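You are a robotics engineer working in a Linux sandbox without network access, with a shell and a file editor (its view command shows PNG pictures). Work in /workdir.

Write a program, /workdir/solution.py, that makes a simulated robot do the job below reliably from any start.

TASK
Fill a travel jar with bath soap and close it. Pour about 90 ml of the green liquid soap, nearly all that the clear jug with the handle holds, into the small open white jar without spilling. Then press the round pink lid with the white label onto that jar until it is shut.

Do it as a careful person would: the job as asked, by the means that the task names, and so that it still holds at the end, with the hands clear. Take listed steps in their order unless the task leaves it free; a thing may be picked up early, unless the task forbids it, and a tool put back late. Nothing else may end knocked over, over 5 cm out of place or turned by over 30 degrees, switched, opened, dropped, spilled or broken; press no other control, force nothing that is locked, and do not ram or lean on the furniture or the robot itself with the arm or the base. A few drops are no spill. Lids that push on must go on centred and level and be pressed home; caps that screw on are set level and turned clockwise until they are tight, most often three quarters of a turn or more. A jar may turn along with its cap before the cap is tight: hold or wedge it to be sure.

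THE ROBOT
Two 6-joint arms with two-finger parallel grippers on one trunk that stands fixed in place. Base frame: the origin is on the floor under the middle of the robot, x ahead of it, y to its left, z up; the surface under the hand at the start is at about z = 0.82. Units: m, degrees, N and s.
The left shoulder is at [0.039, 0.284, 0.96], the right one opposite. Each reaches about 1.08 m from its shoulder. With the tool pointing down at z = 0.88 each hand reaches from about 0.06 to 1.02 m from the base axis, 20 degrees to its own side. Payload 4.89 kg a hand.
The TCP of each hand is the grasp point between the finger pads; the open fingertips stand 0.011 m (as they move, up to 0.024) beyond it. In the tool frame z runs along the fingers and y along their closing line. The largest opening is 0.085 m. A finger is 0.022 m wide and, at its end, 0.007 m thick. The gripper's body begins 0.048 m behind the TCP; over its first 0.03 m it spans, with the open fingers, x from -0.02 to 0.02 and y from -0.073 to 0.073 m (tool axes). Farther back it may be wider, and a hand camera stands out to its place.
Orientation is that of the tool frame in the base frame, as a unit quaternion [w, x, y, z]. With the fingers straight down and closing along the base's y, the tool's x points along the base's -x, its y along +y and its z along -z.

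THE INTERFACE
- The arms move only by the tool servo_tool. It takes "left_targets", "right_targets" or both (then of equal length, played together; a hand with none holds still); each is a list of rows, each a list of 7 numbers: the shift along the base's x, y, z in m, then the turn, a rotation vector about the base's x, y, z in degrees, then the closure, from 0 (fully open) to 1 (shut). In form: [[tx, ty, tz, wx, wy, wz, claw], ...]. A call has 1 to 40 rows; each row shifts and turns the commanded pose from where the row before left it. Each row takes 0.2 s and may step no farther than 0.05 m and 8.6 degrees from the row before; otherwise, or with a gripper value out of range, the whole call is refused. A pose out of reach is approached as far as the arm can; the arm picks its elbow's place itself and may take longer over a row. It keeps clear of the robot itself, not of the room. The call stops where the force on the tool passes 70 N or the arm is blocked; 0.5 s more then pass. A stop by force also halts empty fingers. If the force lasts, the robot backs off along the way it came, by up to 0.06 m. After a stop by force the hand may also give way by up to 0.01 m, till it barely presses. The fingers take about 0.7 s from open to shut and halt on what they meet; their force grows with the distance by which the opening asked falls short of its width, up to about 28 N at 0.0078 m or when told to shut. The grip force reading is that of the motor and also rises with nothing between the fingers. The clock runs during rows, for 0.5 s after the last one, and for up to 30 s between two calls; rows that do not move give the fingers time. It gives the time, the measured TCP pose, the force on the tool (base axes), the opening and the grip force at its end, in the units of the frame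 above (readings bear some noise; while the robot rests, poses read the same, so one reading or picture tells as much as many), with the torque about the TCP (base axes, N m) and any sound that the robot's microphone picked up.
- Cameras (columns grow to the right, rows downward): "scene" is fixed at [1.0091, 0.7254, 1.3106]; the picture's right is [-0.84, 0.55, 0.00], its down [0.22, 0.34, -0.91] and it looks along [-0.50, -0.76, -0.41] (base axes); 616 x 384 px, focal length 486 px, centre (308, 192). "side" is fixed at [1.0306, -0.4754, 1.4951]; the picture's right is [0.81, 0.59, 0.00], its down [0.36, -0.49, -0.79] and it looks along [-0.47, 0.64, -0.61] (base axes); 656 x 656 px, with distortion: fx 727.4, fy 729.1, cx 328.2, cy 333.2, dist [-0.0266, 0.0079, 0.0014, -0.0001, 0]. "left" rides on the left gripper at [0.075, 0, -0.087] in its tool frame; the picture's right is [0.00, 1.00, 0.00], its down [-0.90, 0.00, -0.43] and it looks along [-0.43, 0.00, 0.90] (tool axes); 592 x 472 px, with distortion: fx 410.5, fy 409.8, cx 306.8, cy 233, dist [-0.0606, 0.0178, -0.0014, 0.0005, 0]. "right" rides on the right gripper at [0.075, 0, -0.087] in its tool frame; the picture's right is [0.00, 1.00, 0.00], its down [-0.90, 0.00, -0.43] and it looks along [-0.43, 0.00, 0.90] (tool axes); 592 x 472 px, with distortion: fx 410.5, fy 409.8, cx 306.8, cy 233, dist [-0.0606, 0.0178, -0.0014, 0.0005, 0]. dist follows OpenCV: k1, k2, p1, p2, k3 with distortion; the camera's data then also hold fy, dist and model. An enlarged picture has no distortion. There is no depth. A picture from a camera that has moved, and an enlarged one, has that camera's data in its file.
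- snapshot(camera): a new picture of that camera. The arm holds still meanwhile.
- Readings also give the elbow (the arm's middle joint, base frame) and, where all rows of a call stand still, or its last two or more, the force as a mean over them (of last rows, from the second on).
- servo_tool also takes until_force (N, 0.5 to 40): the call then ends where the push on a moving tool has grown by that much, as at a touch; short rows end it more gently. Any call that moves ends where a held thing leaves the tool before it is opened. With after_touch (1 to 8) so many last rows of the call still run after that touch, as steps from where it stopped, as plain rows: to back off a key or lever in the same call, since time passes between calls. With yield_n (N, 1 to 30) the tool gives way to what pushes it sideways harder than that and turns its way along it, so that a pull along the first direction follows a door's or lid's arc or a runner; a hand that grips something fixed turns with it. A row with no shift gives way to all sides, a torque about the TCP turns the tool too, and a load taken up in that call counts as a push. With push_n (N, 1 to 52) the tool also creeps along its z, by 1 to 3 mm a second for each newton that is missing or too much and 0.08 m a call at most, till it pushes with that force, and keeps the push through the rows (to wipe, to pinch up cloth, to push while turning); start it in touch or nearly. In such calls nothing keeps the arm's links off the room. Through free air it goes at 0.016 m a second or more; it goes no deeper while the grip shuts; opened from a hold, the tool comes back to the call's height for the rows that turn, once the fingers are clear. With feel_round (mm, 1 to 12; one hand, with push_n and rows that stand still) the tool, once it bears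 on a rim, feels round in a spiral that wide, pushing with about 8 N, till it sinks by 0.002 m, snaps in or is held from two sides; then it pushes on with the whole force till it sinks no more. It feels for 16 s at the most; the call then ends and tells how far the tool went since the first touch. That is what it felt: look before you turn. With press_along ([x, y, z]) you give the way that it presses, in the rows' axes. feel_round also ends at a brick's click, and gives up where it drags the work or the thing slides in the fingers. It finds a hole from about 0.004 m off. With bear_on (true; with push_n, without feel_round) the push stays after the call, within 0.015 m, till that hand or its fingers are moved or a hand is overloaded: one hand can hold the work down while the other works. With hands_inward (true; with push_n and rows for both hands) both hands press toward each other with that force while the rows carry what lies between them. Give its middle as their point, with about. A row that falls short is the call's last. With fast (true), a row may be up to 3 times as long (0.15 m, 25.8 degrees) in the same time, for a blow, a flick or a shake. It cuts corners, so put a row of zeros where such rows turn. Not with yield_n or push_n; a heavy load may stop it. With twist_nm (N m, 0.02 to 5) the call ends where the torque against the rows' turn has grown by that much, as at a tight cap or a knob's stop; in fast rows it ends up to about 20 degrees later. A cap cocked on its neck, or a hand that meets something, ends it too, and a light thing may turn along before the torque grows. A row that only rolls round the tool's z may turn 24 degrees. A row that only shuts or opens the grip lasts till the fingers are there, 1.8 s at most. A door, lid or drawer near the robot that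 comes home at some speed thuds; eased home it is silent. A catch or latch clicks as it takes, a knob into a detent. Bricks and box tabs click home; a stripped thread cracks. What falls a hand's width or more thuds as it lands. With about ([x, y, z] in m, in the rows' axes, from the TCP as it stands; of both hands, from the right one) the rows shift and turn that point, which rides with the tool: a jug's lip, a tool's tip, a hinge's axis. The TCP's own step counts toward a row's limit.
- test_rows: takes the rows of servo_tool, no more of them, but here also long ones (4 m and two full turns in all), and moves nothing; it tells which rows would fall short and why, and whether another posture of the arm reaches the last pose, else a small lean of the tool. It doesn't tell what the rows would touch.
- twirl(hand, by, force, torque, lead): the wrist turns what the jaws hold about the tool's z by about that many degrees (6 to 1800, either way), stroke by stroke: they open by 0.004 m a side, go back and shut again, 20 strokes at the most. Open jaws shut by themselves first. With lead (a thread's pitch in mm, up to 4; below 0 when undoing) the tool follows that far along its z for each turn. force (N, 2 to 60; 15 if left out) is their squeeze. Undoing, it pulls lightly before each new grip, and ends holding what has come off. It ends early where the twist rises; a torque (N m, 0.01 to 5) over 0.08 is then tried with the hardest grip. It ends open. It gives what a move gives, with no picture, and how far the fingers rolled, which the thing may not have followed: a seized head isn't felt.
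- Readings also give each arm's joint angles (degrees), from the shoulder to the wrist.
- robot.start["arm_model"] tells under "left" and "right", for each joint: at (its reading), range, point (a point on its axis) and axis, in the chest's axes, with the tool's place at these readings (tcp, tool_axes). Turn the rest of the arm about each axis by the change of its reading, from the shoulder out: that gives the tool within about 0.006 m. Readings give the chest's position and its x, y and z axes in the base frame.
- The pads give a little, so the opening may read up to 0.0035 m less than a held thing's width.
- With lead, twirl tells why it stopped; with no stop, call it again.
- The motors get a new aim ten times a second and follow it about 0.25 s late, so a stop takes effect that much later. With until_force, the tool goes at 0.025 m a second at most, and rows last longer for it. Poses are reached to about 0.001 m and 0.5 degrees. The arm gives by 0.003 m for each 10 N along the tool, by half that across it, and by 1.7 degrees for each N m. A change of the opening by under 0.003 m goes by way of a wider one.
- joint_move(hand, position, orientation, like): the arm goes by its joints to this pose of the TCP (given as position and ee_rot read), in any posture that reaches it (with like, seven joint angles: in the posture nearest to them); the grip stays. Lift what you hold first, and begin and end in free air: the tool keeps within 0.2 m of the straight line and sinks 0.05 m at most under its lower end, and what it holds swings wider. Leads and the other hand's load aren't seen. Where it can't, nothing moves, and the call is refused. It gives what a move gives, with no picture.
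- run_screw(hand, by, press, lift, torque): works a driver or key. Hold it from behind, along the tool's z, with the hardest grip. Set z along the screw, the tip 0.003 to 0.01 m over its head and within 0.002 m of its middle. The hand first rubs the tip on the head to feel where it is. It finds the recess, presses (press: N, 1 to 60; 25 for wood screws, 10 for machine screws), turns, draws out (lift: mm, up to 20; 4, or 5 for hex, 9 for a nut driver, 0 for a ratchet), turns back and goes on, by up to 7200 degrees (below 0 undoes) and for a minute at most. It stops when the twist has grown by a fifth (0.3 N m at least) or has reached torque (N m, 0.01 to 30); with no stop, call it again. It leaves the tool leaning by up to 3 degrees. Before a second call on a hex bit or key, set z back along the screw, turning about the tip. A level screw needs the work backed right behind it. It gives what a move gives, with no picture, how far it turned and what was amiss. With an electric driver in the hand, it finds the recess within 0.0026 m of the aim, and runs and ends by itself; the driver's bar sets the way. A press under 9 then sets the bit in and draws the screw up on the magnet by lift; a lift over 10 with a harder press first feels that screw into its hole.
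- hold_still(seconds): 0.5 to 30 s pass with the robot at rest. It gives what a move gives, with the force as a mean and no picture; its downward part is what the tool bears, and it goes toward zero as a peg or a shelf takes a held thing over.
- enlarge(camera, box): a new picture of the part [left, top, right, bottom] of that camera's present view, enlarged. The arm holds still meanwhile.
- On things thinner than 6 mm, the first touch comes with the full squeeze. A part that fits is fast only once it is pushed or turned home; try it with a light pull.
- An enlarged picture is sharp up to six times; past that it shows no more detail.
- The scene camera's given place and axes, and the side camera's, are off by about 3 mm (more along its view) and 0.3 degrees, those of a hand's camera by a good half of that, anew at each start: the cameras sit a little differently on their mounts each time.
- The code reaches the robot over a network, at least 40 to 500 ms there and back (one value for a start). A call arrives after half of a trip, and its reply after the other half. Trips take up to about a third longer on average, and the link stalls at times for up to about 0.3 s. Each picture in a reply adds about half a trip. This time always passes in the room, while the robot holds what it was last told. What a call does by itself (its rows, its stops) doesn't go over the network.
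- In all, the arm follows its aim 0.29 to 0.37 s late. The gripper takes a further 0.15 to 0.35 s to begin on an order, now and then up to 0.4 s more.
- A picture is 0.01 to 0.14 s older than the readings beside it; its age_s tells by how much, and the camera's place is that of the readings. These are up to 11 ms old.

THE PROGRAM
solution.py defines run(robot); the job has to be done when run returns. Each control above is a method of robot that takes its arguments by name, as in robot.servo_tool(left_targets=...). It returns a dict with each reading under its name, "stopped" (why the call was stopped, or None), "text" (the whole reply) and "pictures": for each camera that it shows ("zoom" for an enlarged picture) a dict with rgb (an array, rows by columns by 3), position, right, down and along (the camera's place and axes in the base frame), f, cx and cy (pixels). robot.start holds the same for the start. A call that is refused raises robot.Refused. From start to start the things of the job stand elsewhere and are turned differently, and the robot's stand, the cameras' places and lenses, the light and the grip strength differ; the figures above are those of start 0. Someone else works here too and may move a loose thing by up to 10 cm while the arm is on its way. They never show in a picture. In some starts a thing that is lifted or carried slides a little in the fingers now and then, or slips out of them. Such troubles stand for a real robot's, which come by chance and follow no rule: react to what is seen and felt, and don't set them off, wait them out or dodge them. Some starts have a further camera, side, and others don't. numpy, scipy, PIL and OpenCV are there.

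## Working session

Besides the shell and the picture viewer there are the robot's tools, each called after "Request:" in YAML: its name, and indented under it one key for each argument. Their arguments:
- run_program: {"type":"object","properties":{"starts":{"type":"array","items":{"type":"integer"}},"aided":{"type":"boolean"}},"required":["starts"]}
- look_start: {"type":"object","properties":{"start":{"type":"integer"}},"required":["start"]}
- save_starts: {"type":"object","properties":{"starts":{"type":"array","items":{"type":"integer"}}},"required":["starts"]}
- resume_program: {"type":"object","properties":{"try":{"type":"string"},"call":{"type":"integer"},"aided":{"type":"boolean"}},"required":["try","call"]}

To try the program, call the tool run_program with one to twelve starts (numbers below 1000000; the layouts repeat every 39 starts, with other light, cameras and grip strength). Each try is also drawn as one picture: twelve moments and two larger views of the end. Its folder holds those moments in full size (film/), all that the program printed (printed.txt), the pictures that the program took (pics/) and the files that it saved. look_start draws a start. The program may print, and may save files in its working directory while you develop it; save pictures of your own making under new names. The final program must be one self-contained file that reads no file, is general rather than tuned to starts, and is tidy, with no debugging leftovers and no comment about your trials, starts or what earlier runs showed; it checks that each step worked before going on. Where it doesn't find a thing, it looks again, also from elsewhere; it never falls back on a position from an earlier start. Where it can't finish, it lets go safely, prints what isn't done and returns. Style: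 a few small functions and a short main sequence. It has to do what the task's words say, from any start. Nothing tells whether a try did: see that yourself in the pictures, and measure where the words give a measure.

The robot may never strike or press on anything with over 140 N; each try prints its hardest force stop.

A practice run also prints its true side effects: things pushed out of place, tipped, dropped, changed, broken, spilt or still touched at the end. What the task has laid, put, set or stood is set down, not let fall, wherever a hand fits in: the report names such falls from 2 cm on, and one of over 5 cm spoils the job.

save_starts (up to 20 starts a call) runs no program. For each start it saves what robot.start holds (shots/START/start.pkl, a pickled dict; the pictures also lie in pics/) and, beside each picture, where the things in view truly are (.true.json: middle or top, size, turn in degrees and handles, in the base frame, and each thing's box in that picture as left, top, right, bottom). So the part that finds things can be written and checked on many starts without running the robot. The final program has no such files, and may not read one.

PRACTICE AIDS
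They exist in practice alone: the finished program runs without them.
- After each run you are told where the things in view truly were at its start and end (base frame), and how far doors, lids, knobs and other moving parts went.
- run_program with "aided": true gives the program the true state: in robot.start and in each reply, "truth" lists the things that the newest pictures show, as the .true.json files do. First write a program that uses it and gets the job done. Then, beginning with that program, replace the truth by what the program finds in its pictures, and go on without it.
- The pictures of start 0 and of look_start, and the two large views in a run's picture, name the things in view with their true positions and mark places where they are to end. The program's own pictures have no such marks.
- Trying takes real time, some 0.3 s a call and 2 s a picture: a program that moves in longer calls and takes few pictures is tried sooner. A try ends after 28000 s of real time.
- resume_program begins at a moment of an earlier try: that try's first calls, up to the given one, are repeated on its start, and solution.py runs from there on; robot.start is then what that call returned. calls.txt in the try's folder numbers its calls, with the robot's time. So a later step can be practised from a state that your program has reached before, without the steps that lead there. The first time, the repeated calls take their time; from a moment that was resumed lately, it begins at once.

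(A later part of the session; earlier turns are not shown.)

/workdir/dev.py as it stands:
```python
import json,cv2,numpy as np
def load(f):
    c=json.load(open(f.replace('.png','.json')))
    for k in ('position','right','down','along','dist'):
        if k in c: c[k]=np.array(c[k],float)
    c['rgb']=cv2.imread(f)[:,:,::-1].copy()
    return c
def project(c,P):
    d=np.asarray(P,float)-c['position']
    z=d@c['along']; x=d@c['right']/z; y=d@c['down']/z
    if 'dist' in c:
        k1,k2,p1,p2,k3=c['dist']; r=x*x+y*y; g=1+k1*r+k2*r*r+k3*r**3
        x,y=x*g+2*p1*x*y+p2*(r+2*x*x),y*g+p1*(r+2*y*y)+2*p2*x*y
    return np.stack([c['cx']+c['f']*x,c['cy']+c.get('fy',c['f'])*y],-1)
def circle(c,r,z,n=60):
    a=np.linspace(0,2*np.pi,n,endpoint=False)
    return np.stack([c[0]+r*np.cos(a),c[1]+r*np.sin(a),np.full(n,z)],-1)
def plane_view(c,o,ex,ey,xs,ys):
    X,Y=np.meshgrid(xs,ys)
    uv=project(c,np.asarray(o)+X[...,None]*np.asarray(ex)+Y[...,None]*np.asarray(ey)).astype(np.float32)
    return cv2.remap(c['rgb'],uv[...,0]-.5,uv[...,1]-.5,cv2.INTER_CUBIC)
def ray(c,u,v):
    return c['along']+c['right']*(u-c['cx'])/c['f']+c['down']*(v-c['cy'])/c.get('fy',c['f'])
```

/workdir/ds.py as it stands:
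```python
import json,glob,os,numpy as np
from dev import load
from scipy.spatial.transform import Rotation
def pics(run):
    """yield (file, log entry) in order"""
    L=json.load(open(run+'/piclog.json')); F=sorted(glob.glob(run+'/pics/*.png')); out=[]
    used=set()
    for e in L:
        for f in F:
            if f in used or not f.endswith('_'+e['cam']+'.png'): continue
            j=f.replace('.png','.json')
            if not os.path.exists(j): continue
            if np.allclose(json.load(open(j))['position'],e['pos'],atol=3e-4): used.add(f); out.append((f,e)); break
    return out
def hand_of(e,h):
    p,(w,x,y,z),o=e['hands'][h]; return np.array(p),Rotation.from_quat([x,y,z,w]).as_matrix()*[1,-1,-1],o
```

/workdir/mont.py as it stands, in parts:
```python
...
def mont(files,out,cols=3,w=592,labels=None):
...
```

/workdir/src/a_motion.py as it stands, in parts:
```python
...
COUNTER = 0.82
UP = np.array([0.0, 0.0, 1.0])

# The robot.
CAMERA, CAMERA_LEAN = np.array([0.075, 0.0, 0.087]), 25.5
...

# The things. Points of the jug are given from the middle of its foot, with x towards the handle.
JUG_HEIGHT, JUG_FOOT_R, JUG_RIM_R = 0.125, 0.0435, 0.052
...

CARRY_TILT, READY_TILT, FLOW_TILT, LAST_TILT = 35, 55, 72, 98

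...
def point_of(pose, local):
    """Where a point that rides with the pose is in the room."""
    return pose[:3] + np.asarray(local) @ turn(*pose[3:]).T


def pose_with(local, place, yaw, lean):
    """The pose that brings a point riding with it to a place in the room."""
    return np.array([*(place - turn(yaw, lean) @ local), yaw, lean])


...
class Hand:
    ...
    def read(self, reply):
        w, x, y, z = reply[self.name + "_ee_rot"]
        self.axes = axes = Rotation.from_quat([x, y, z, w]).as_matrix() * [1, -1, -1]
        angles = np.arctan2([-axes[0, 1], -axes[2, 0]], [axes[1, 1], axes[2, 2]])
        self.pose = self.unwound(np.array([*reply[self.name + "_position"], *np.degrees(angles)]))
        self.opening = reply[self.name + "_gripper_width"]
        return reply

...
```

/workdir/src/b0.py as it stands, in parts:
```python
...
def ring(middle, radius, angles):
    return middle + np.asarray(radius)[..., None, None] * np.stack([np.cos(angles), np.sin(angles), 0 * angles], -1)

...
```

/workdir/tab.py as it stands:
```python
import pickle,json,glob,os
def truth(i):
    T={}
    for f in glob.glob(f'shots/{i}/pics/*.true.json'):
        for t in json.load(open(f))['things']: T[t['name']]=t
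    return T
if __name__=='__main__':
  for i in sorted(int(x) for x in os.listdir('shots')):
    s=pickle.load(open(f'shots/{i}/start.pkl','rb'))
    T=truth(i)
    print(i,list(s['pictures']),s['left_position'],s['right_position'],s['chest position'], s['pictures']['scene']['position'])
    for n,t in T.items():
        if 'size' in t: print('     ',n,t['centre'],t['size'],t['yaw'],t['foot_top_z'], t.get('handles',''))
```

View /workdir/pics/m1.png

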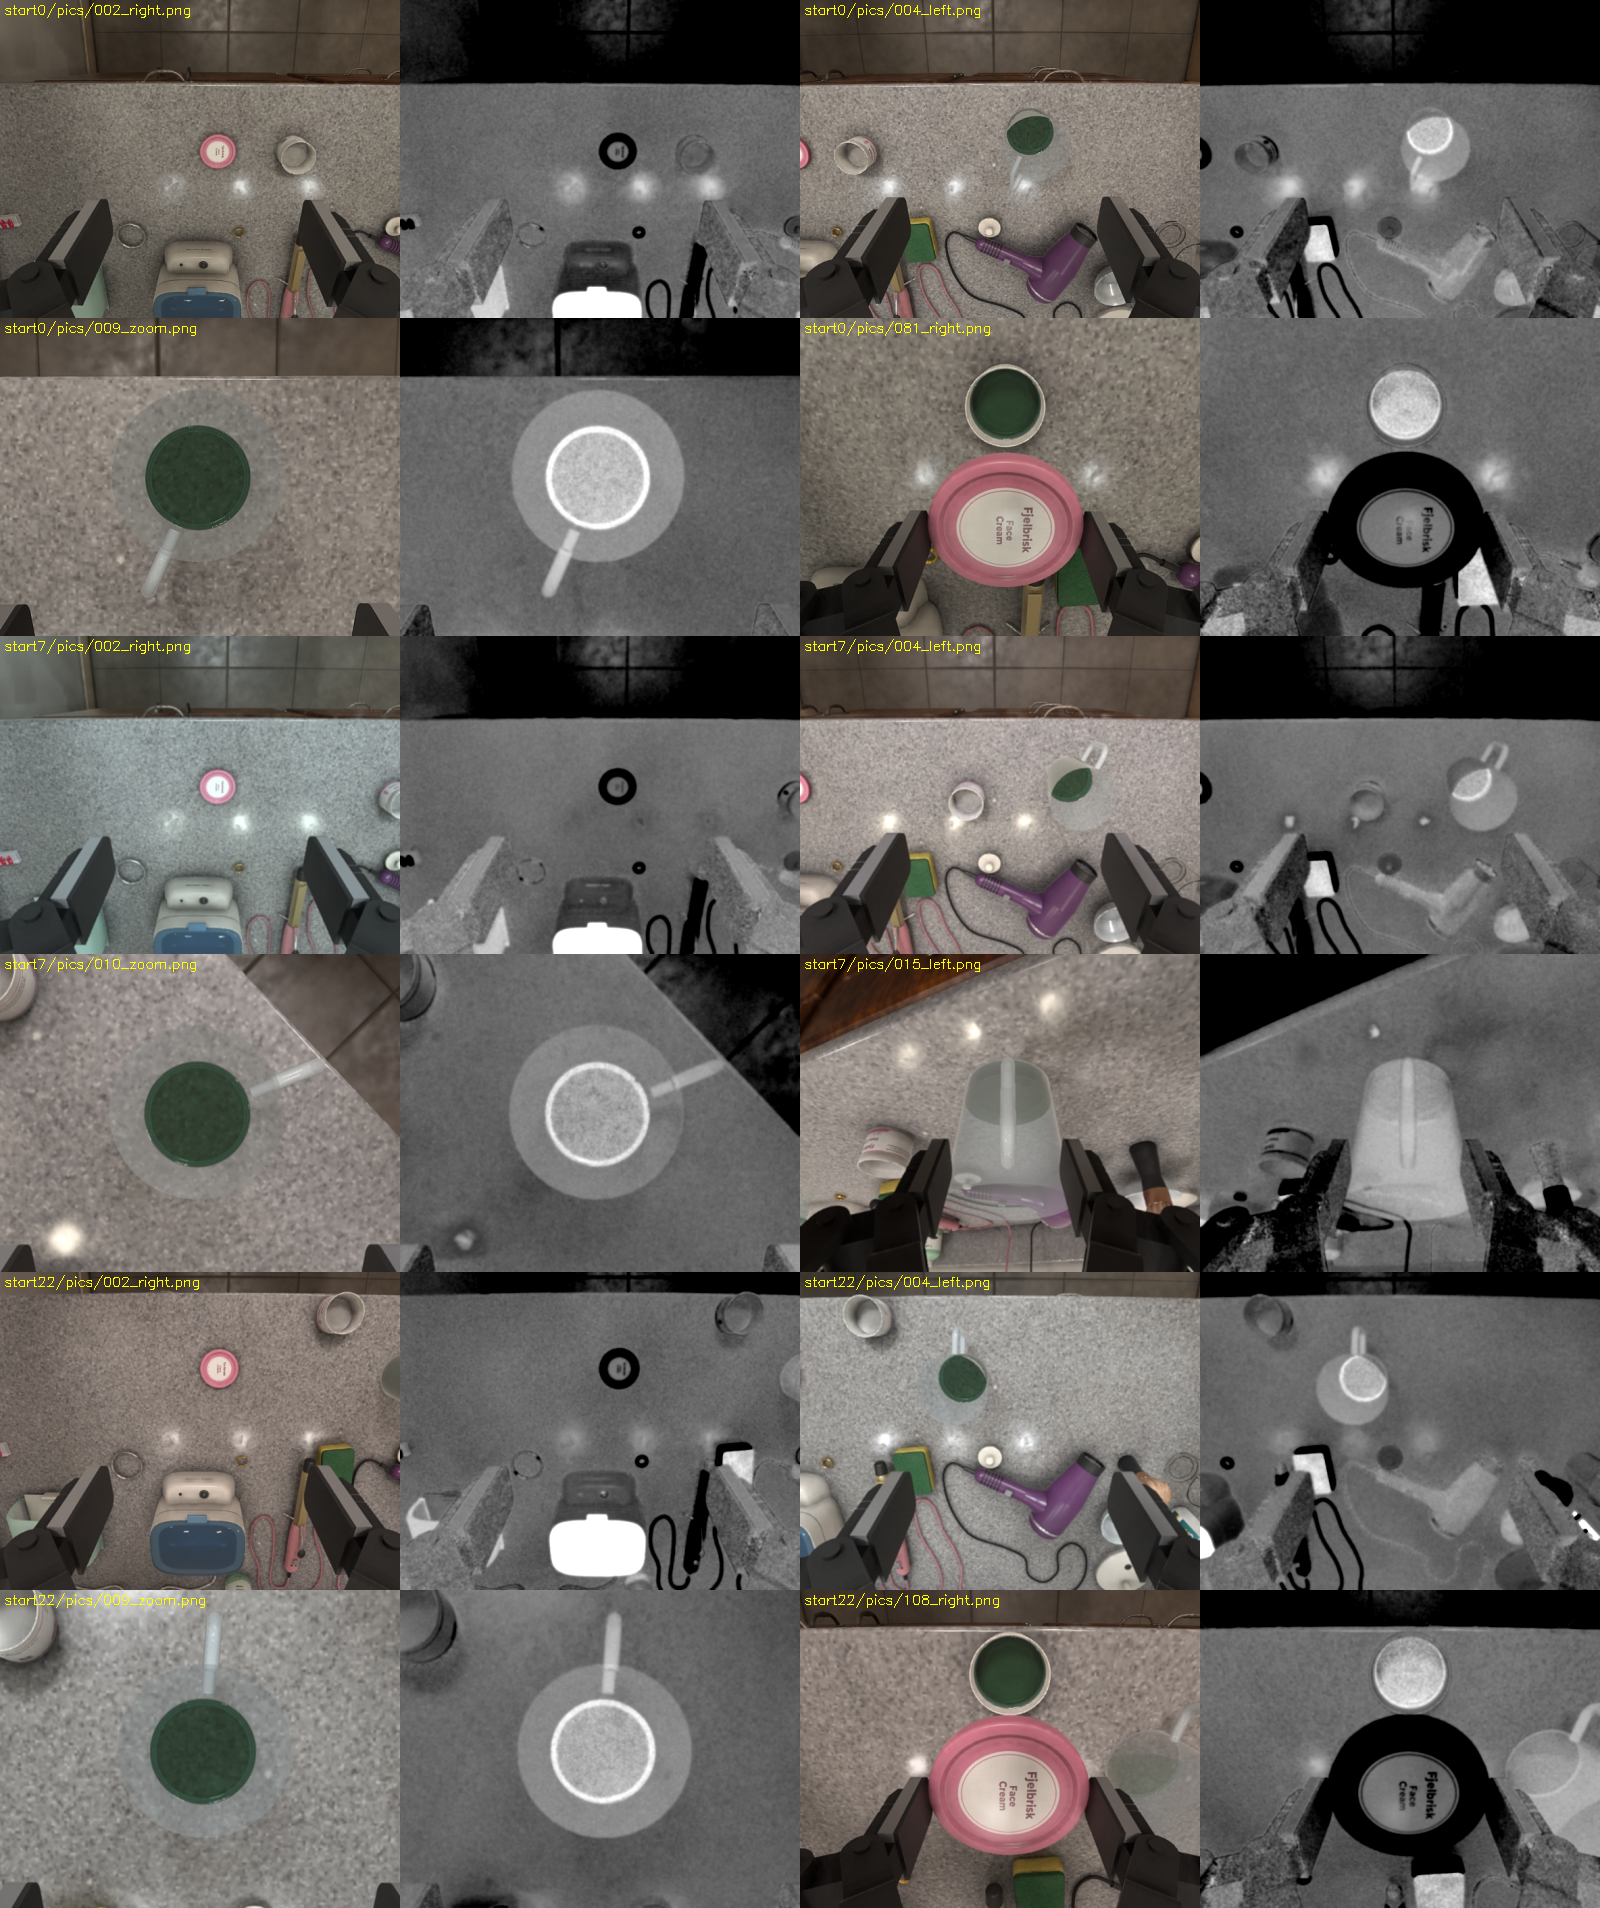

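```bash
cd /workdir && cat >> ds.py <<'E'
def turn(yaw,lean=0): return Rotation.from_euler("ZY",[yaw,lean],degrees=True).as_matrix()
def true_jug(e):
    j=e['truth']['water jug']; yaw=(j['yaw']+90)%360; lean=-j['tilt']
    return np.array([*(np.array(j['centre'])-turn(yaw,lean)@[.019,0,.0627]),yaw,lean])
E
cat > t6.py <<'E'
from ds import *; import cv2; from mont import mont; from dev import *
from scipy import ndimage
ims=[];lab=[]
for s in (0,2,3,10,17,22):
    P=pics(f'runs/006_start{s}'); P=[p for p in P if p[1]['cam']=='zoom']
    f,e=P[3]; c=load(f); j=true_jug(e); A=turn(*j[3:])
    xs=np.arange(-.07,.11,.0003); zs=np.arange(.14,-.02,-.0003)
    v=plane_view(c,j[:3],A[:,0],A[:,2],xs,zs)[:,:,::-1].copy()
    for x in np.arange(-.06,.11,.01):
        for z in np.arange(0,.135,.01): cv2.circle(v,(int((x+.07)/.0003),int((.14-z)/.0003)),2 if (round(x*100)%5==0 and round(z*100)%5==0) else 1,(0,0,255),-1)
    ims.append(v); lab.append(f[9:])
mont(ims,'pics/m1.png',3,600,lab)
E
python t6.py; ls runs/003_start21/pics runs/003_start9/pics | grep png | tr '\n' ' '
```

```text
000_left.png 000_right.png 000_scene.png 000_side.png 001_zoom.png 002_zoom.png 003_zoom.png 004_zoom.png 005_zoom.png 009_left.png 000_left.png 000_right.png 000_scene.png 000_side.png 001_zoom.png 002_zoom.png 003_zoom.png 004_zoom.png 005_zoom.png 006_zoom.png 011_left.png 
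```

View /workdir/pics/m1.png

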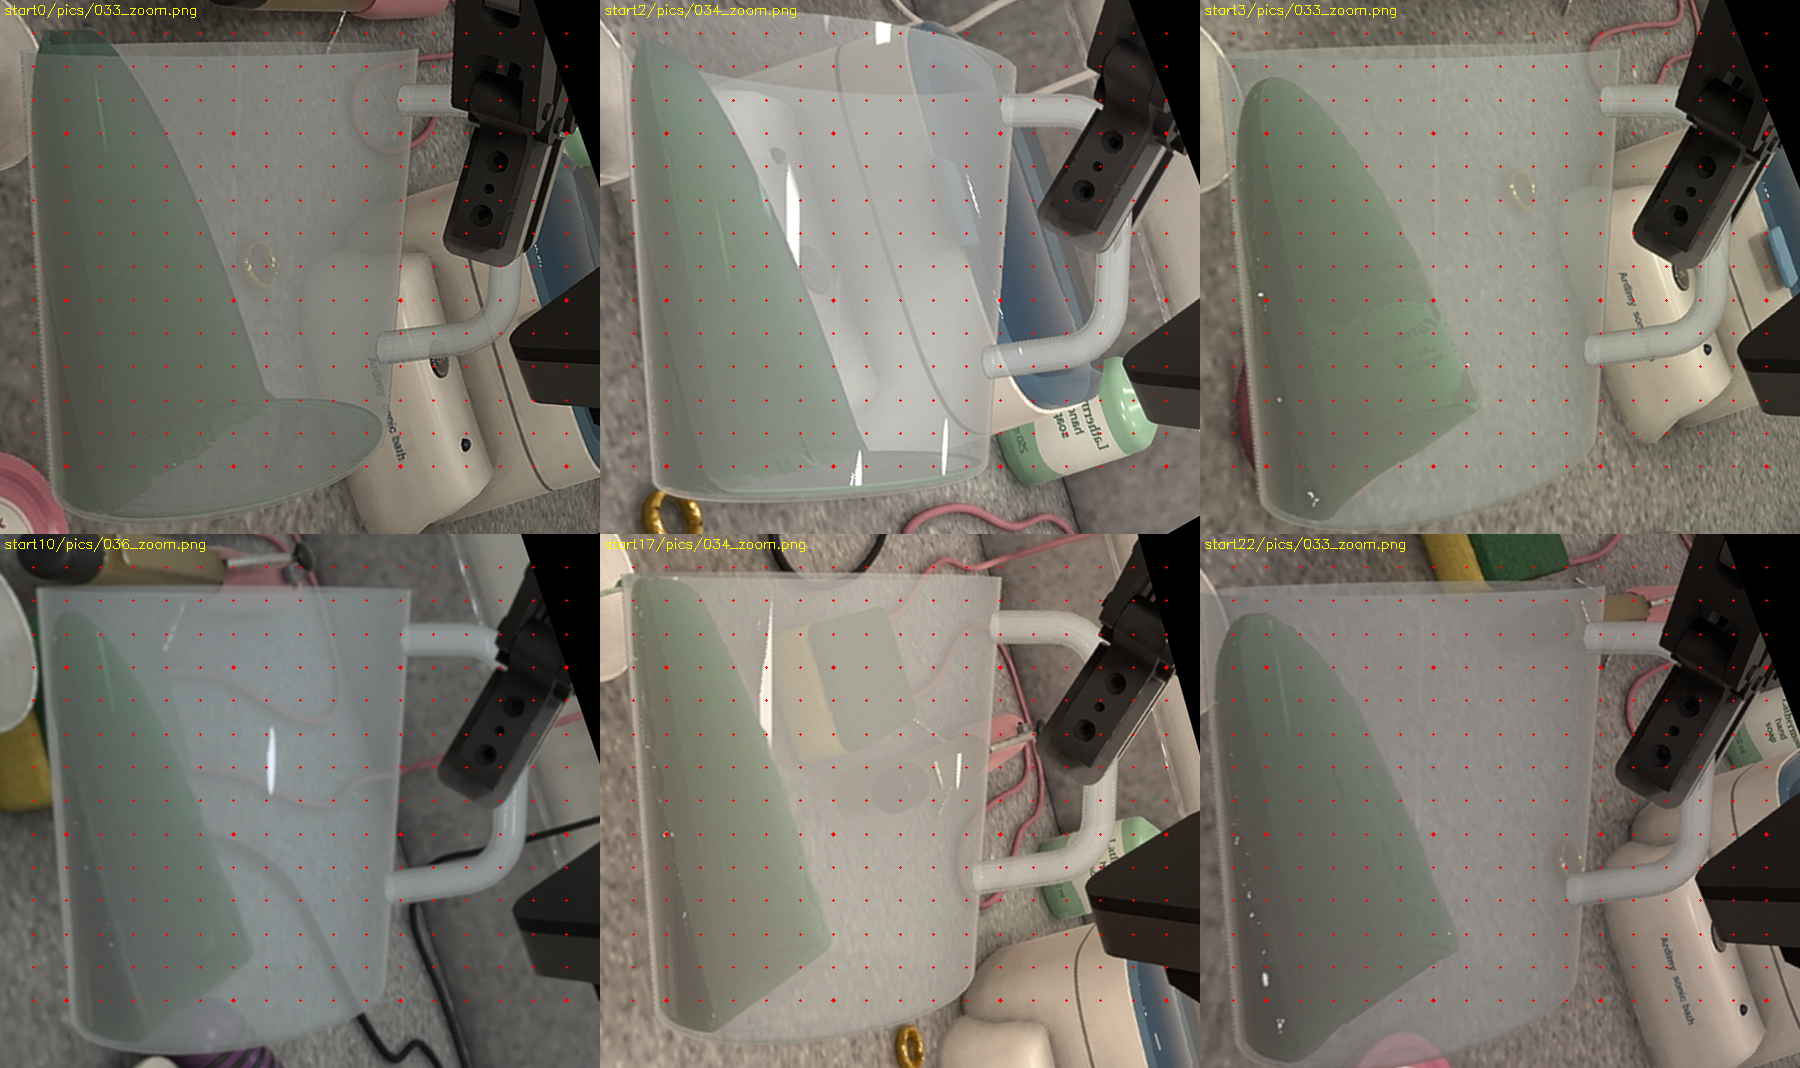

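```bash
cd /workdir && cat > t6.py <<'E'
from ds import *; import cv2; from mont import mont; from dev import *
ims=[];lab=[]
S=(0,1,2,3,5,7,10,17,22)
for k in range(4):
  for s in S:
    P=[p for p in pics(f'runs/006_start{s}') if p[1]['n']>0]
    def jar(e): return np.array([*e['truth']['face cream jar']['centre'][:2],.869])
    if k==0: f,e=min(P[:2],key=lambda p:abs(p[1]['pos'][1]-jar(p[1])[1]))
    if k==1: 
        i=[i for i,p in enumerate(P) if p[1]['cam']=='zoom'][1]; f,e=P[i-1]
    if k==2: f,e=[p for p in P if p[1]['cam']=='zoom'][2]
    if k==3:
        Q=[p for p in P if p[1]['cam']=='right' and .06<p[1]['hands']['right'][2]<.08]; f,e=Q[1]
    c=load(f); d=jar(e)-c['position']; d/=np.linalg.norm(d); ex=np.cross(c['down'],d); ex/=np.linalg.norm(ex); ey=np.cross(d,ex)
    w=np.arange(-.055,.055,.00055)
    ims.append(plane_view(c,jar(e),-ex,-ey,w,w)[:,:,::-1].copy()); lab.append(str(s))
mont(ims,'pics/m1.png',9,200,lab)
E
python t6.py
```

```text
(no output)
```

View /workdir/pics/m1.png

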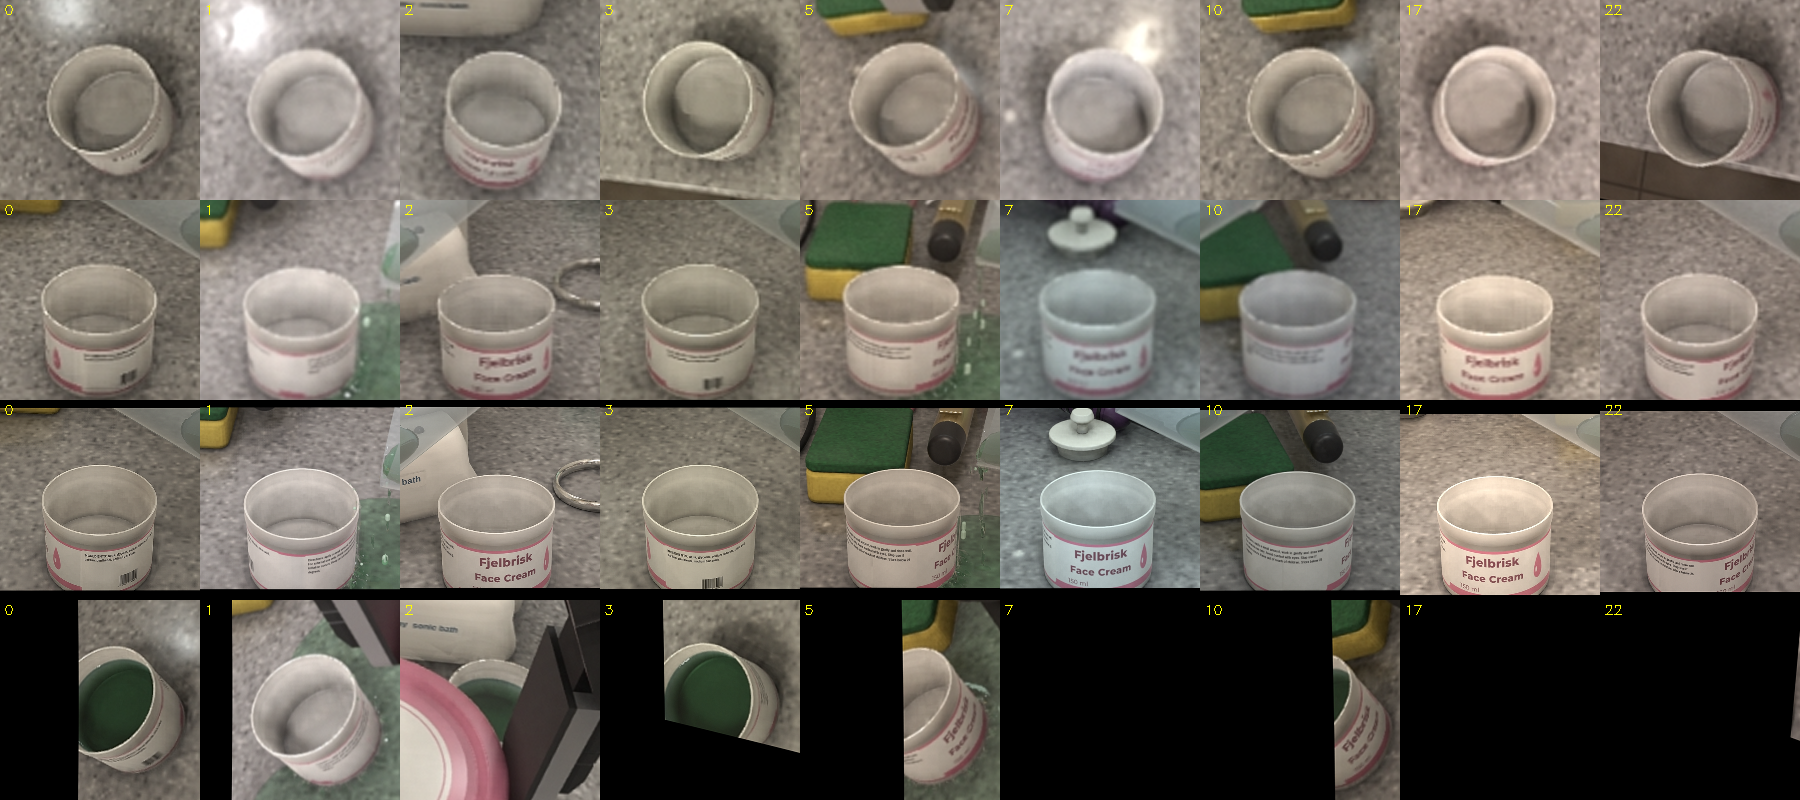

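```bash
cd /workdir && python -c "import scipy,cv2,sys,os;print(scipy.__version__,cv2.__version__,sys.version,os.cpu_count())"; cat > src/b_sight.py <<'E'

# ---------------------------------------------------------------- seeing

class View:
    """A picture as three shades, each scaled so that a step of 1 is plain to see."""

    def __init__(self, picture):
        self.lens, self.place = picture, np.array(picture["position"])
        self.axes = np.array([picture[name] for name in ("right", "down", "along")]).T
        red, green, blue = cv2.split(np.log(cv2.GaussianBlur(np.float32(picture["rgb"]), (0, 0), 0.7) + 10))
        self.light, self.pink, self.blue = green / 0.06, (red - green) / 0.3, (blue - red) / 0.04

    def pixels(self, points):
        x, y, depth = np.moveaxis((points - self.place) @ self.axes, -1, 0)
        x, y = np.clip([x, y] / np.maximum(depth, 1e-3), -1.5, 1.5)
        k1, k2, p1, p2, k3 = self.lens.get("dist", [0] * 5)
        rr = x * x + y * y
        gain = 1 + rr * (k1 + rr * (k2 + rr * k3)) + 2 * (p1 * y + p2 * x)
        return np.array([self.lens["cx"] + self.lens["f"] * (x * gain + p2 * rr),
                         self.lens["cy"] + self.lens.get("fy", self.lens["f"]) * (y * gain + p1 * rr)])

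    def scale(self, points):
        """Pixels to the metre at those points."""
        return self.lens["f"] / np.maximum((points - self.place) @ self.axes[:, 2], 1e-3)

    def beside(self, shade, curve, offsets):
        """The shade along a curve of the room, at each of the offsets to its right as seen from here."""
        pixels = self.pixels(curve)
        du, dv = np.gradient(pixels, axis=1)
        normals = np.array([-dv, du]) / (np.hypot(du, dv) + 1e-9) * self.scale(curve)
        return sample(shade, pixels[:, None] + normals[:, None] * np.reshape(offsets, (-1, 1)))

    def edge(self, shade, curve, widths):
        """How well the shade falls off to the right of the curve, from -1 to 1."""
        left, right = np.split(self.beside(shade, curve, np.outer([-1, 1], widths)), 2)
        return plainness(left - right).mean()

    def ridge(self, shade, curve, widths):
        """How well the shade falls off to both sides of the curve, from -1 to 1."""
        left, middle, right = np.split(self.beside(shade, curve, np.outer([-1, 0, 1], widths)), 3)
        return plainness(middle - np.maximum(left, right)).mean()


def sample(shade, pixels):
    return ndimage.map_coordinates(shade, pixels[::-1] - 0.5, order=1, cval=np.nan)


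def plainness(step):
    return np.tanh(np.where(np.isnan(step), 0, step))


def circle(pose, radius, height=0.0, angles=AROUND):
    return point_of(pose, np.stack(np.broadcast_arrays(radius * np.cos(angles), radius * np.sin(angles), height), -1))


def jug_match(view, jug):
    """The clear jug is bluer than what lies behind it, within the outline of its foot, sides and rim."""
    x, y, z = (view.place - jug[:3]) @ turn(*jug[3:])
    near = np.arccos(min(1, (JUG_FOOT_R + JUG_TAPER * z) / np.hypot(x, y)))
    corners = np.cumsum([0, 2 * near, 2 * near, 2 * (np.pi - near), 2 * near])
    steps = np.linspace(0, corners[-1], 160)
    angles = np.arctan2(y, x) + np.interp(steps, corners, [-near, near, near, 2 * np.pi - near, 2 * np.pi - near])
    heights = np.interp(steps, corners, [0, 0, JUG_HEIGHT, JUG_HEIGHT, 0])
    return view.edge(view.blue, circle(jug, JUG_FOOT_R + JUG_TAPER * heights, heights, angles), [0.0005, 0.0015, 0.004])


def handle_match(view, jug):
    return view.ridge(view.blue, point_of(jug, HANDLE_LINE), [0.006, 0.009])


def jar_match(view, jar):
    """The jar's rim is a thin light ring."""
    return view.ridge(view.light, circle(jar, JAR_R, JAR_HEIGHT), [0.001, 0.0025])


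def lid_match(view, lid):
    """The lid's label is a white disc on pink."""
    return -view.edge(view.pink, circle(lid, LABEL_R, LID_HEIGHT), [0.0003, 0.001, 0.004])


def fit(view, match, guess, spread):
    """The pose within the spread about the guess that matches best, and how well."""
    free = np.diag(spread)[np.nonzero(spread)]
    best = optimize.differential_evolution(lambda step: -match(view, guess + step @ free), [(-1, 1)] * len(free),
                                           x0=np.zeros(len(free)), popsize=20, maxiter=40, tol=0.003, polish=False, seed=0)
    return guess + best.x @ free, -best.fun


def ring_places(view, shade, height, radii):
    """The few places on the counter where a ring of the first radius stands out most from those of the others."""
    step = 0.0015
    grid = np.stack(np.meshgrid(np.arange(0.4, 1.05, step), np.arange(-0.55, 0.6, step), COUNTER, indexing="ij"), -1)[:, :, 0]
    flat, votes = sample(shade, view.pixels(grid + height * UP)), 0
    for angle in AROUND[::2]:
        shifts = np.rint(np.outer(radii, [np.cos(angle), np.sin(angle)]) / step).astype(int)
        ring, *others = (np.roll(flat, shift, (0, 1)) for shift in shifts)
        votes += plainness(ring - np.max(others, 0))
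    peaks = (votes > 0) & (votes == ndimage.maximum_filter(votes, 15))
    return [np.array([*place, 0, 0]) for place in grid[peaks][np.argsort(-votes[peaks])[:3]]]
E
python - <<'E'
import re
s=open('/workdir/src/a_motion.py').read()
old=s[s.index("# The things."):s.index("CARRY_TILT, READY")]
new='''# The things. Their poses are those of the middles of their feet; the jug's x points to its handle.
JUG_HEIGHT, JUG_FOOT_R, JUG_TAPER = 0.125, 0.0435, 0.068
LIP, BELLY, HANDLE = np.array([[-0.052, 0, JUG_HEIGHT], [0, 0, 0.06], [0.076, 0, 0.095]])
HANDLE_LINE = np.array([[56, 0, 109], [62, 0, 109], [68, 0, 109], [73, 0, 108], [78, 0, 106], [83, 0, 99], [85, 0, 85],
                        [83, 0, 65], [82, 0, 50], [77, 0, 41], [68, 0, 37], [60, 0, 36], [53, 0, 35]]) / 1000
JAR_R, JAR_INNER_R, JAR_HEIGHT = 0.0314, 0.0305, 0.049
LID_R, LABEL_R, LID_HEIGHT = 0.036, 0.0225, 0.0095

'''
s=s.replace(old,new).replace("UP = np.array([0.0, 0.0, 1.0])\n","UP = np.array([0.0, 0.0, 1.0])\nAROUND = np.radians(np.arange(0, 360, 4))\n")
open('/workdir/src/a_motion.py','w').write(s)
E
cat > t7.py <<'E'
from ds import pics,true_jug,load,hand_of
import time,glob
exec(open('src/a_motion.py').read()+open('src/b_sight.py').read())
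np.set_printoptions(precision=1,suppress=True,linewidth=200)
TH={'water jug':('blue',JUG_HEIGHT,(.049,.055),jug_match),'face cream jar':('light',JAR_HEIGHT,(JAR_R,.028,.035),jar_match),'lid':('pink',LID_HEIGHT,(.03,.018,.043),lid_match)}
for s in (0,1,2,3,5,7,10,17,22):
    P=[p for p in pics(f'runs/006_start{s}') if p[1]['n']>0]
    i=[i for i,p in enumerate(P) if p[1]['cam']=='zoom'][1]
    for k in (0,1,i-1):
        f,e=P[k]; v=View(load(f)); out=f'{s:2} {k:2} '
        t=time.time()
        for n,(sh,h,rad,m) in TH.items():
            if k>1 and n!='face cream jar': continue
            T=true_jug(e)[:2] if n=='water jug' else np.array(e['truth'][n]['centre'][:2])
            out+=' |'+n[-3:]
            for g in ring_places(v,getattr(v,sh),h,rad):
                p,sc=fit(v,m,g,[.003,.003,0,0,0]); d=np.linalg.norm(p[:2]-T)
                out+=f' {sc:5.2f}'+(f'*{d*1000:.0f}' if d<.012 else '  ')
        print(out,round(time.time()-t,1))
E
python t7.py
```

```text
1.16.1 4.12.0 3.13.15 (main, Aug  5 2026, 12:25:43) [GCC 15.3.0] 2
 0  0  |jug  0.10    0.11    0.13   |jar  0.20*1 -0.07   -0.07   |lid  0.52*0  0.07    0.08   1.4
 0  1  |jug  0.48*3  0.16    0.40   |jar  0.39*4  0.15    0.03   |lid -0.00    0.09*4  0.11   1.1
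 0  9  |jar  0.48*2  0.04    0.02   0.5
 1  0  |jug  0.24    0.25    0.14   |jar -0.02*3  0.00   -0.04   |lid  0.55*2 -0.00    0.08   1.1
 1  1  |jug  0.58*2  0.30    0.07   |jar  0.26*2 -0.04   -0.20   |lid  0.18    0.07    0.08   1.1
 1  9  |jar  0.09*2 -0.03   -0.03   0.6
 2  0  |jug  0.42*2  0.09    0.13   |jar  0.24*2 -0.05   -0.14   |lid  0.51*2  0.07    0.07   1.1
 2  1  |jug  0.48*1  0.12    0.36   |jar  0.14    0.00   -0.05   |lid  0.12*1 -0.00    0.06   0.8
 2  9  |jar  0.47*4  0.01    0.07   0.5
 3  0  |jug  0.20    0.26    0.16   |jar  0.54*2 -0.06   -0.06   |lid  0.53*2 -0.00    0.08   1.3
 3  1  |jug  0.31*2  0.22    0.18   |jar  0.31*4  0.00   -0.09   |lid  0.47*5  0.18    0.14   1.1
 3  9  |jar  0.53*1  0.03    0.00   0.4
 5  0  |jug  0.20    0.24    0.15   |jar  0.14*3 -0.05   -0.06   |lid  0.52*2 -0.00    0.08   1.2
 5  1  |jug  0.44*3  0.08    0.07   |jar  0.33*4 -0.05   -0.03   |lid  0.18    0.15    0.07   1.3
 5  9  |jar  0.26*6  0.01    0.02   0.5
 7  0  |jug  0.15    0.14    0.09   |jar  0.11*2 -0.02   -0.04   |lid  0.48*2  0.07    0.07   1.3
 7  1  |jug  0.14*3  0.24    0.07   |jar  0.15*4 -0.05    0.10   |lid  0.11*2 -0.00    0.06   1.0
 7  9  |jar -0.02*2  0.03   -0.01   0.6
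10  0  |jug  0.49*1  0.27    0.22   |jar  0.26*2 -0.07   -0.08   |lid  0.58*1  0.21    0.10   1.0
10  1  |jug  0.18    0.05    0.30*4 |jar  0.26*3  0.00   -0.02   |lid  0.15    0.10    0.09   1.2
10  9  |jar -0.00    0.03    0.02   0.5
17  0  |jug  0.19    0.15    0.29   |jar  0.19*5 -0.08   -0.05   |lid  0.55*4 -0.00    0.10   1.2
17  1  |jug  0.49*3  0.22   -0.00   |jar  0.15*3 -0.05   -0.03   |lid  0.48*4  0.18    0.14   1.3
17  9  |jar  0.03*6 -0.09    0.01   0.5
22  0  |jug  0.29    0.24    0.32   |jar  0.45*5 -0.07   -0.07   |lid  0.54*5  0.21    0.12   1.2
22  1  |jug  0.50*3  0.11    0.08   |jar  0.45*3  0.02    0.01   |lid  0.18    0.11    0.15   1.2
22  9  |jar  0.11*7  0.01    0.00   0.3
```

```bash
cd /workdir && cat > t8.py <<'E'
from ds import pics,true_jug,load,hand_of
from tab import truth
import time,glob
exec(open('src/a_motion.py').read()+open('src/b_sight.py').read())
step=.0015
grid = np.stack(np.meshgrid(np.arange(0.4, 1.05, step), np.arange(-0.55, 0.6, step), COUNTER, indexing="ij"), -1)[:, :, 0]
def V(view,shade,height,radii):
    flat, votes = sample(shade, view.pixels(grid + height * UP)), 0
    for angle in AROUND[::2]:
        shifts = np.rint(np.outer(radii, [np.cos(angle), np.sin(angle)]) / step).astype(int)
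        ring, *others = (np.roll(flat, shift, (0, 1)) for shift in shifts)
        votes += plainness(ring - np.max(others, 0))
    return votes/45
items=[]
for s in (0,1,2,3,5,7,10,15,17,22):
    P=[p for p in pics(f'runs/006_start{s}') if p[1]['n']>0]
    items+=[(f,e['truth']) for f,e in P[:3]]
    if s!=15: i=[i for i,p in enumerate(P) if p[1]['cam']=='zoom'][1]; items.append((P[i-1][0],P[i-1][1]['truth']))
for s in range(27): items+=[(f'shots/{s}/pics/000_{h}.png',truth(s)) for h in ('left','right')]
R={}
for f,T in items:
    try: v=View(load(f))
    except Exception as ex: print(f,ex); continue
    a=V(v,v.blue*1.5,JUG_HEIGHT,(.049,.055)); b=V(v,-v.pink*3,.021,(.038,.049))
    M={'rim':('water jug',a),'soap':('water jug',b),'both':('water jug',np.minimum(a,b)),'sum':('water jug',(a+b)/2),
       'jar':('face cream jar',V(v,v.light,JAR_HEIGHT,(JAR_R,.028,.035))),'jar2':('face cream jar',V(v,v.light,JAR_HEIGHT,(.031,.026,.035))),
       'lid':('lid',V(v,v.pink,LID_HEIGHT,(.03,.018,.043)))}
    for k,(n,m) in M.items():
        if n not in T or T[n]['centre'][2]>.9: continue
        p=true_jug({'truth':T})[:2] if n=='water jug' else np.array(T[n]['centre'][:2])
        d=np.linalg.norm(grid[...,:2]-p,axis=2); u,w=v.pixels(np.array([*p,.87]))
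        vis=50<u<540 and 40<w<270
        R.setdefault(k,[[],[]])
        if vis: R[k][0].append((round(float(m[d<.01].max()),2),f))
        R[k][1].append((round(float(m[d>.1].max()),2),f))
for k,(t,fl) in R.items():
    t.sort(); fl.sort(reverse=True)
    print(k,len(t),'true',[x[0] for x in t[:10]],t[len(t)//2][0],t[0][1],'false',[x[0] for x in fl[:8]],fl[len(fl)//2][0],fl[0][1])
E
ls shots/3/pics | head -20 | tr '\n' ' '; python t8.py
```

```text
000_left.json 000_left.png 000_left.true.json 000_right.json 000_right.png 000_right.true.json 000_scene.json 000_scene.png 000_scene.true.json 000_side.json 000_side.png 000_side.true.json rim 40 true [0.64, 0.69, 0.71, 0.73, 0.79, 0.84, 0.84, 0.84, 0.85, 0.86] 0.9 shots/10/pics/000_left.png false [0.75, 0.71, 0.71, 0.69, 0.69, 0.68, 0.65, 0.63] 0.45 runs/006_start10/pics/002_right.png
soap 40 true [0.5, 0.51, 0.52, 0.53, 0.53, 0.53, 0.54, 0.54, 0.55, 0.56] 0.67 shots/10/pics/000_left.png false [0.73, 0.73, 0.71, 0.71, 0.71, 0.69, 0.68, 0.68] 0.53 shots/7/pics/000_left.png
both 40 true [0.49, 0.51, 0.52, 0.53, 0.53, 0.53, 0.54, 0.54, 0.55, 0.56] 0.67 shots/10/pics/000_left.png false [0.37, 0.33, 0.33, 0.33, 0.33, 0.33, 0.3, 0.29] 0.24 shots/23/pics/000_right.png
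sum 40 true [0.56, 0.59, 0.62, 0.63, 0.69, 0.7, 0.7, 0.7, 0.7, 0.72] 0.75 shots/10/pics/000_left.png false [0.43, 0.4, 0.4, 0.39, 0.38, 0.38, 0.38, 0.38] 0.31 shots/6/pics/000_left.png
jar 37 true [0.07, 0.14, 0.28, 0.33, 0.34, 0.36, 0.4, 0.4, 0.43, 0.45] 0.58 runs/006_start10/pics/031_left.png false [0.33, 0.27, 0.26, 0.22, 0.22, 0.22, 0.2, 0.2] 0.14 runs/006_start2/pics/009_left.png
jar2 37 true [0.31, 0.37, 0.43, 0.5, 0.51, 0.53, 0.55, 0.56, 0.57, 0.64] 0.74 runs/006_start10/pics/031_left.png false [0.56, 0.5, 0.43, 0.39, 0.34, 0.33, 0.29, 0.27] 0.18 runs/006_start3/pics/002_right.png
lid 30 true [0.36, 0.5, 0.57, 0.83, 0.84, 0.85, 0.85, 0.85, 0.85, 0.86] 0.87 runs/006_start3/pics/028_right.png false [0.33, 0.29, 0.27, 0.26, 0.26, 0.26, 0.26, 0.26] 0.18 shots/20/pics/000_left.png
```

```bash
cd /workdir && cat > t9.py <<'E'
from ds import pics,true_jug,load,hand_of
import time,glob,sys
exec(open('src/a_motion.py').read()+open('src/b_sight.py').read())
np.set_printoptions(precision=1,suppress=True,linewidth=200)
D=[]
for s in (0,1,2,3,5,7,10,17,22):
    for f,e in pics(f'runs/006_start{s}'):
        if e['cam'] in('left','right') and e['hands'][e['cam']][2]<.02:
            v=View(load(f)); p,A,_=hand_of(e,e['cam']); v.place=(v.place-p)@A; v.axes=A.T@v.axes
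            j=true_jug(e); B=A.T@turn(*j[3:])
            T=np.array([*((j[:3]-p)@A),0,np.degrees(np.arctan2(-B[2,0],B[2,2]))])
            D.append((f,v,T,15 if s==0 else 30))
if len(sys.argv)>1:
  for r0 in (.0425,.043,.0435,.044,.0445):
    row=[]
    for k in (.06,.064,.068,.072,.076):
        JUG_FOOT_R,JUG_TAPER=r0,k; E=[];S=[]
        for f,v,T,sl in D[::3]:
            r=optimize.minimize(lambda x:-jug_match(v,T+[x[0]/1e3,x[1]/1e3,x[2]/1e3,0,x[3]]),np.zeros(4),method='Nelder-Mead',options=dict(initial_simplex=np.vstack([np.zeros(4),2*np.eye(4)]),xatol=.05,fatol=1e-4)); E.append(r.x); S.append(-r.fun)
        row.append(f'{np.mean(S):.3f} {np.median(E,0)}')
    print(r0,*row)
  sys.exit()
for f,v,T,sl in D:
    t=time.time(); G=np.array([.083,0,.088])
    m=lambda v,g: jug_match(v,pose_with(G,g[:3],*g[3:]))
    g,sc=fit(v,m,np.array([-.005,0,-.008,0,-sl-18]),[.015,.005,.015,0,25])
    p=pose_with(G,g[:3],*g[3:])
    print(f[9:],f'{sc:.2f} at truth {jug_match(v,T):.2f} lean {T[4]:.0f} err {p[4]-T[4]:.1f} lip',(point_of(p,LIP)-point_of(T,LIP))*1e3,'foot',(p-T)[:3]*1e3,round(time.time()-t,1))
E
python t9.py; python t9.py cal
```

```text
start0/pics/019_left.png 0.29 at truth 0.18 lean -15 err -2.7 lip [-4.6  1.6 -4.4] foot [ 0.3  1.6 -0.4] 0.8
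start0/pics/023_left.png 0.29 at truth 0.22 lean -15 err 7.4 lip [ 5.5  1.5 -1. ] foot [ -8.9   1.5 -10.9] 0.9
start0/pics/025_left.png 0.38 at truth 0.19 lean -16 err -0.8 lip [-2.1  3.8  0.8] foot [-0.6  3.8  2. ] 0.8
start0/pics/061_left.png 0.37 at truth 0.26 lean -20 err 4.3 lip [5.8 1.9 9.4] foot [-2.   1.9  2.9] 0.8
start1/pics/020_left.png 0.32 at truth 0.20 lean -30 err 5.0 lip [ 3.2 -0.1 12. ] foot [-4.4 -0.1  2.8] 0.8
start1/pics/024_left.png 0.33 at truth 0.24 lean -31 err 2.8 lip [-3.7  2.5 -4.9] foot [ -7.7   2.5 -10. ] 0.8
start1/pics/027_left.png 0.48 at truth 0.21 lean -54 err -1.1 lip [-3.7  1.3 -2.2] foot [-3.1  1.3  0.3] 0.7
start1/pics/073_left.png 0.43 at truth 0.27 lean -37 err 0.5 lip [-3.5 -0.3 -0.2] foot [-4.1 -0.3 -1.3] 0.7
start2/pics/020_right.png 0.40 at truth 0.22 lean -30 err 2.1 lip [0.7 2.1 6.7] foot [-2.3  2.1  2.8] 0.7
start2/pics/024_right.png 0.40 at truth 0.21 lean -30 err 1.8 lip [-0.9  2.2  7.1] foot [-3.5  2.2  3.8] 0.6
start2/pics/027_right.png 0.44 at truth 0.20 lean -30 err -2.3 lip [-5.1  1.5 -1.4] foot [-2.   1.5  2.9] 0.6
start2/pics/064_right.png 0.43 at truth 0.24 lean -30 err 6.5 lip [ 4.5  1.2 13.5] foot [-5.4  1.2  1.9] 0.9
start3/pics/019_left.png 0.39 at truth 0.36 lean -30 err 0.6 lip [1.6 0.  5.6] foot [0.6 0.  4.4] 0.8
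start3/pics/023_left.png 0.35 at truth 0.26 lean -29 err 0.0 lip [1.7 0.9 6.2] foot [1.7 0.9 6.2] 0.8
start3/pics/026_left.png 0.47 at truth 0.27 lean -30 err -1.4 lip [-3.5  1.8  2. ] foot [-1.5  1.8  4.7] 0.8
start3/pics/071_left.png 0.43 at truth 0.36 lean -30 err 5.0 lip [ 5.   0.5 11.9] foot [-2.6  0.5  2.8] 0.8
start5/pics/019_left.png 0.48 at truth 0.46 lean -30 err -0.0 lip [-0.3  0.6 -0.6] foot [-0.3  0.6 -0.5] 0.8
start5/pics/022_left.png 0.52 at truth 0.42 lean -54 err -0.3 lip [-0.9  1.3 -2.9] foot [-0.7  1.3 -2.2] 0.7
start5/pics/025_left.png 0.49 at truth 0.44 lean -54 err 1.0 lip [0.  1.1 2.7] foot [-0.6  1.1  0.3] 0.8
start5/pics/067_left.png 0.57 at truth 0.50 lean -38 err -1.0 lip [-2.   0.6 -1.7] foot [-0.8  0.6  0.3] 0.6
start7/pics/020_left.png 0.34 at truth 0.17 lean -30 err 3.6 lip [2.2 1.6 7.6] foot [-3.2  1.6  1. ] 0.8
start7/pics/024_left.png 0.39 at truth 0.21 lean -30 err 4.7 lip [ 3.4  3.3 12.5] foot [-3.6  3.3  4. ] 0.6
start7/pics/026_left.png 0.45 at truth 0.41 lean -36 err -1.0 lip [-0.5  1.  -2.6] foot [ 0.6  1.  -0.6] 0.7
start7/pics/059_left.png 0.42 at truth 0.22 lean -37 err 1.6 lip [-2.3  1.8 -1.5] foot [-4.3  1.8 -4.8] 0.6
start10/pics/021_right.png 0.28 at truth 0.18 lean -30 err 1.0 lip [0.2 0.1 4. ] foot [-1.3  0.1  2.1] 0.7
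start10/pics/025_right.png 0.39 at truth 0.26 lean -30 err -4.1 lip [-5.3 -0.3 -7.5] foot [ 0.3 -0.3  0.5] 0.8
start10/pics/028_right.png 0.33 at truth 0.15 lean -30 err -5.1 lip [-10.4   0.6 -21.8] foot [ -3.7   0.6 -12. ] 0.7
start10/pics/089_right.png 0.41 at truth 0.27 lean -30 err 4.2 lip [ 2.1 -0.7  7.3] foot [-4.2 -0.7 -0.3] 0.8
start17/pics/019_left.png 0.26 at truth 0.12 lean -30 err -0.8 lip [-0.6 -2.4  3.1] foot [ 0.4 -2.4  4.6] 0.7
start17/pics/023_left.png 0.37 at truth 0.20 lean -30 err -1.8 lip [-2.1 -2.8  0.6] foot [ 0.5 -2.8  4. ] 0.8
start17/pics/027_left.png 0.49 at truth 0.38 lean -33 err 0.9 lip [ 0.9 -1.5  3.3] foot [-0.3 -1.5  1.7] 0.7
start17/pics/064_left.png 0.36 at truth 0.23 lean -33 err 7.8 lip [ 3.8 -1.4 10.2] foot [-7.7 -1.4 -4.4] 0.7
start22/pics/019_left.png 0.38 at truth 0.20 lean -30 err -0.6 lip [-2.6 -2.4  0.6] foot [-1.8 -2.4  1.7] 0.8
start22/pics/023_left.png 0.38 at truth 0.15 lean -30 err 0.9 lip [-2.1 -3.1  3.1] foot [-3.3 -3.1  1.5] 0.6
start22/pics/026_left.png 0.45 at truth 0.32 lean -30 err -6.2 lip [ -7.7  -2.3 -12. ] foot [ 0.5 -2.3 -0. ] 0.7
start22/pics/089_left.png 0.37 at truth 0.19 lean -30 err -1.4 lip [-4.3 -2.3 -1.3] foot [-2.3 -2.3  1.4] 0.7
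0.0425 0.369 [-1.   0.6  2.8  2.8] 0.378 [-0.8  1.   3.2  1.9] 0.376 [-1.2  1.2  2.3  1. ] 0.379 [-1.4  0.9  2.5  0.9] 0.385 [-0.6  1.1  2.2 -0.2]
0.043 0.383 [-1.2  0.6  2.5  1.8] 0.385 [-1.1  0.8  2.4  0.8] 0.388 [-0.4  0.8  2.   1. ] 0.390 [-0.6  0.9  1.7  0.6] 0.390 [-0.2  0.9  1.4 -0.1]
0.0435 0.389 [-1.6  0.6  1.7  1.5] 0.392 [-1.8  0.8  1.6  1.3] 0.393 [-1.2  0.8  1.1  0.9] 0.395 [-1.   0.9  1.   0.1] 0.397 [-1.1  1.   0.9 -0.3]
0.044 0.396 [-2.6  0.9  1.4  2.1] 0.397 [-2.5  1.   1.1  1.5] 0.395 [-1.8  1.   1.4  0.4] 0.394 [-1.9  0.9  0.8  0.1] 0.391 [-1.8  0.8  0.8 -0.4]
0.0445 0.395 [-2.9  0.9  0.9  1.3] 0.391 [-2.8  0.9  1.   0.9] 0.389 [-2.8  0.9  1.4  1.5] 0.385 [-2.7  1.   0.5  1. ] 0.385 [-3.4  0.9  0.6  1.1]
```

```bash
cd /workdir && cat > t6.py <<'E'
from ds import *; import cv2; from mont import mont
exec(open('src/a_motion.py').read()+open('src/b_sight.py').read())
ims=[];lab=[]
for f in 'start10/pics/028_right start22/pics/026_left start17/pics/064_left start2/pics/064_right start1/pics/020_left start5/pics/025_left'.split():
    c=load('runs/006_'+f+'.png'); v=View(c); sl=np.s_[110:,187:427]
    g=lambda a,k:cv2.cvtColor(np.clip(110+(a-np.median(a))*k,0,255).astype(np.uint8),cv2.COLOR_GRAY2BGR)[sl].copy()
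    ims+=[np.clip(c['rgb'][sl][:,:,::-1]*(150/np.median(c['rgb'])),0,255).astype(np.uint8),g(v.blue,40)]; lab+=[f,'']
mont(ims,'pics/m1.png',6,310,lab)
E
python t6.py
```

```text
(no output)
```

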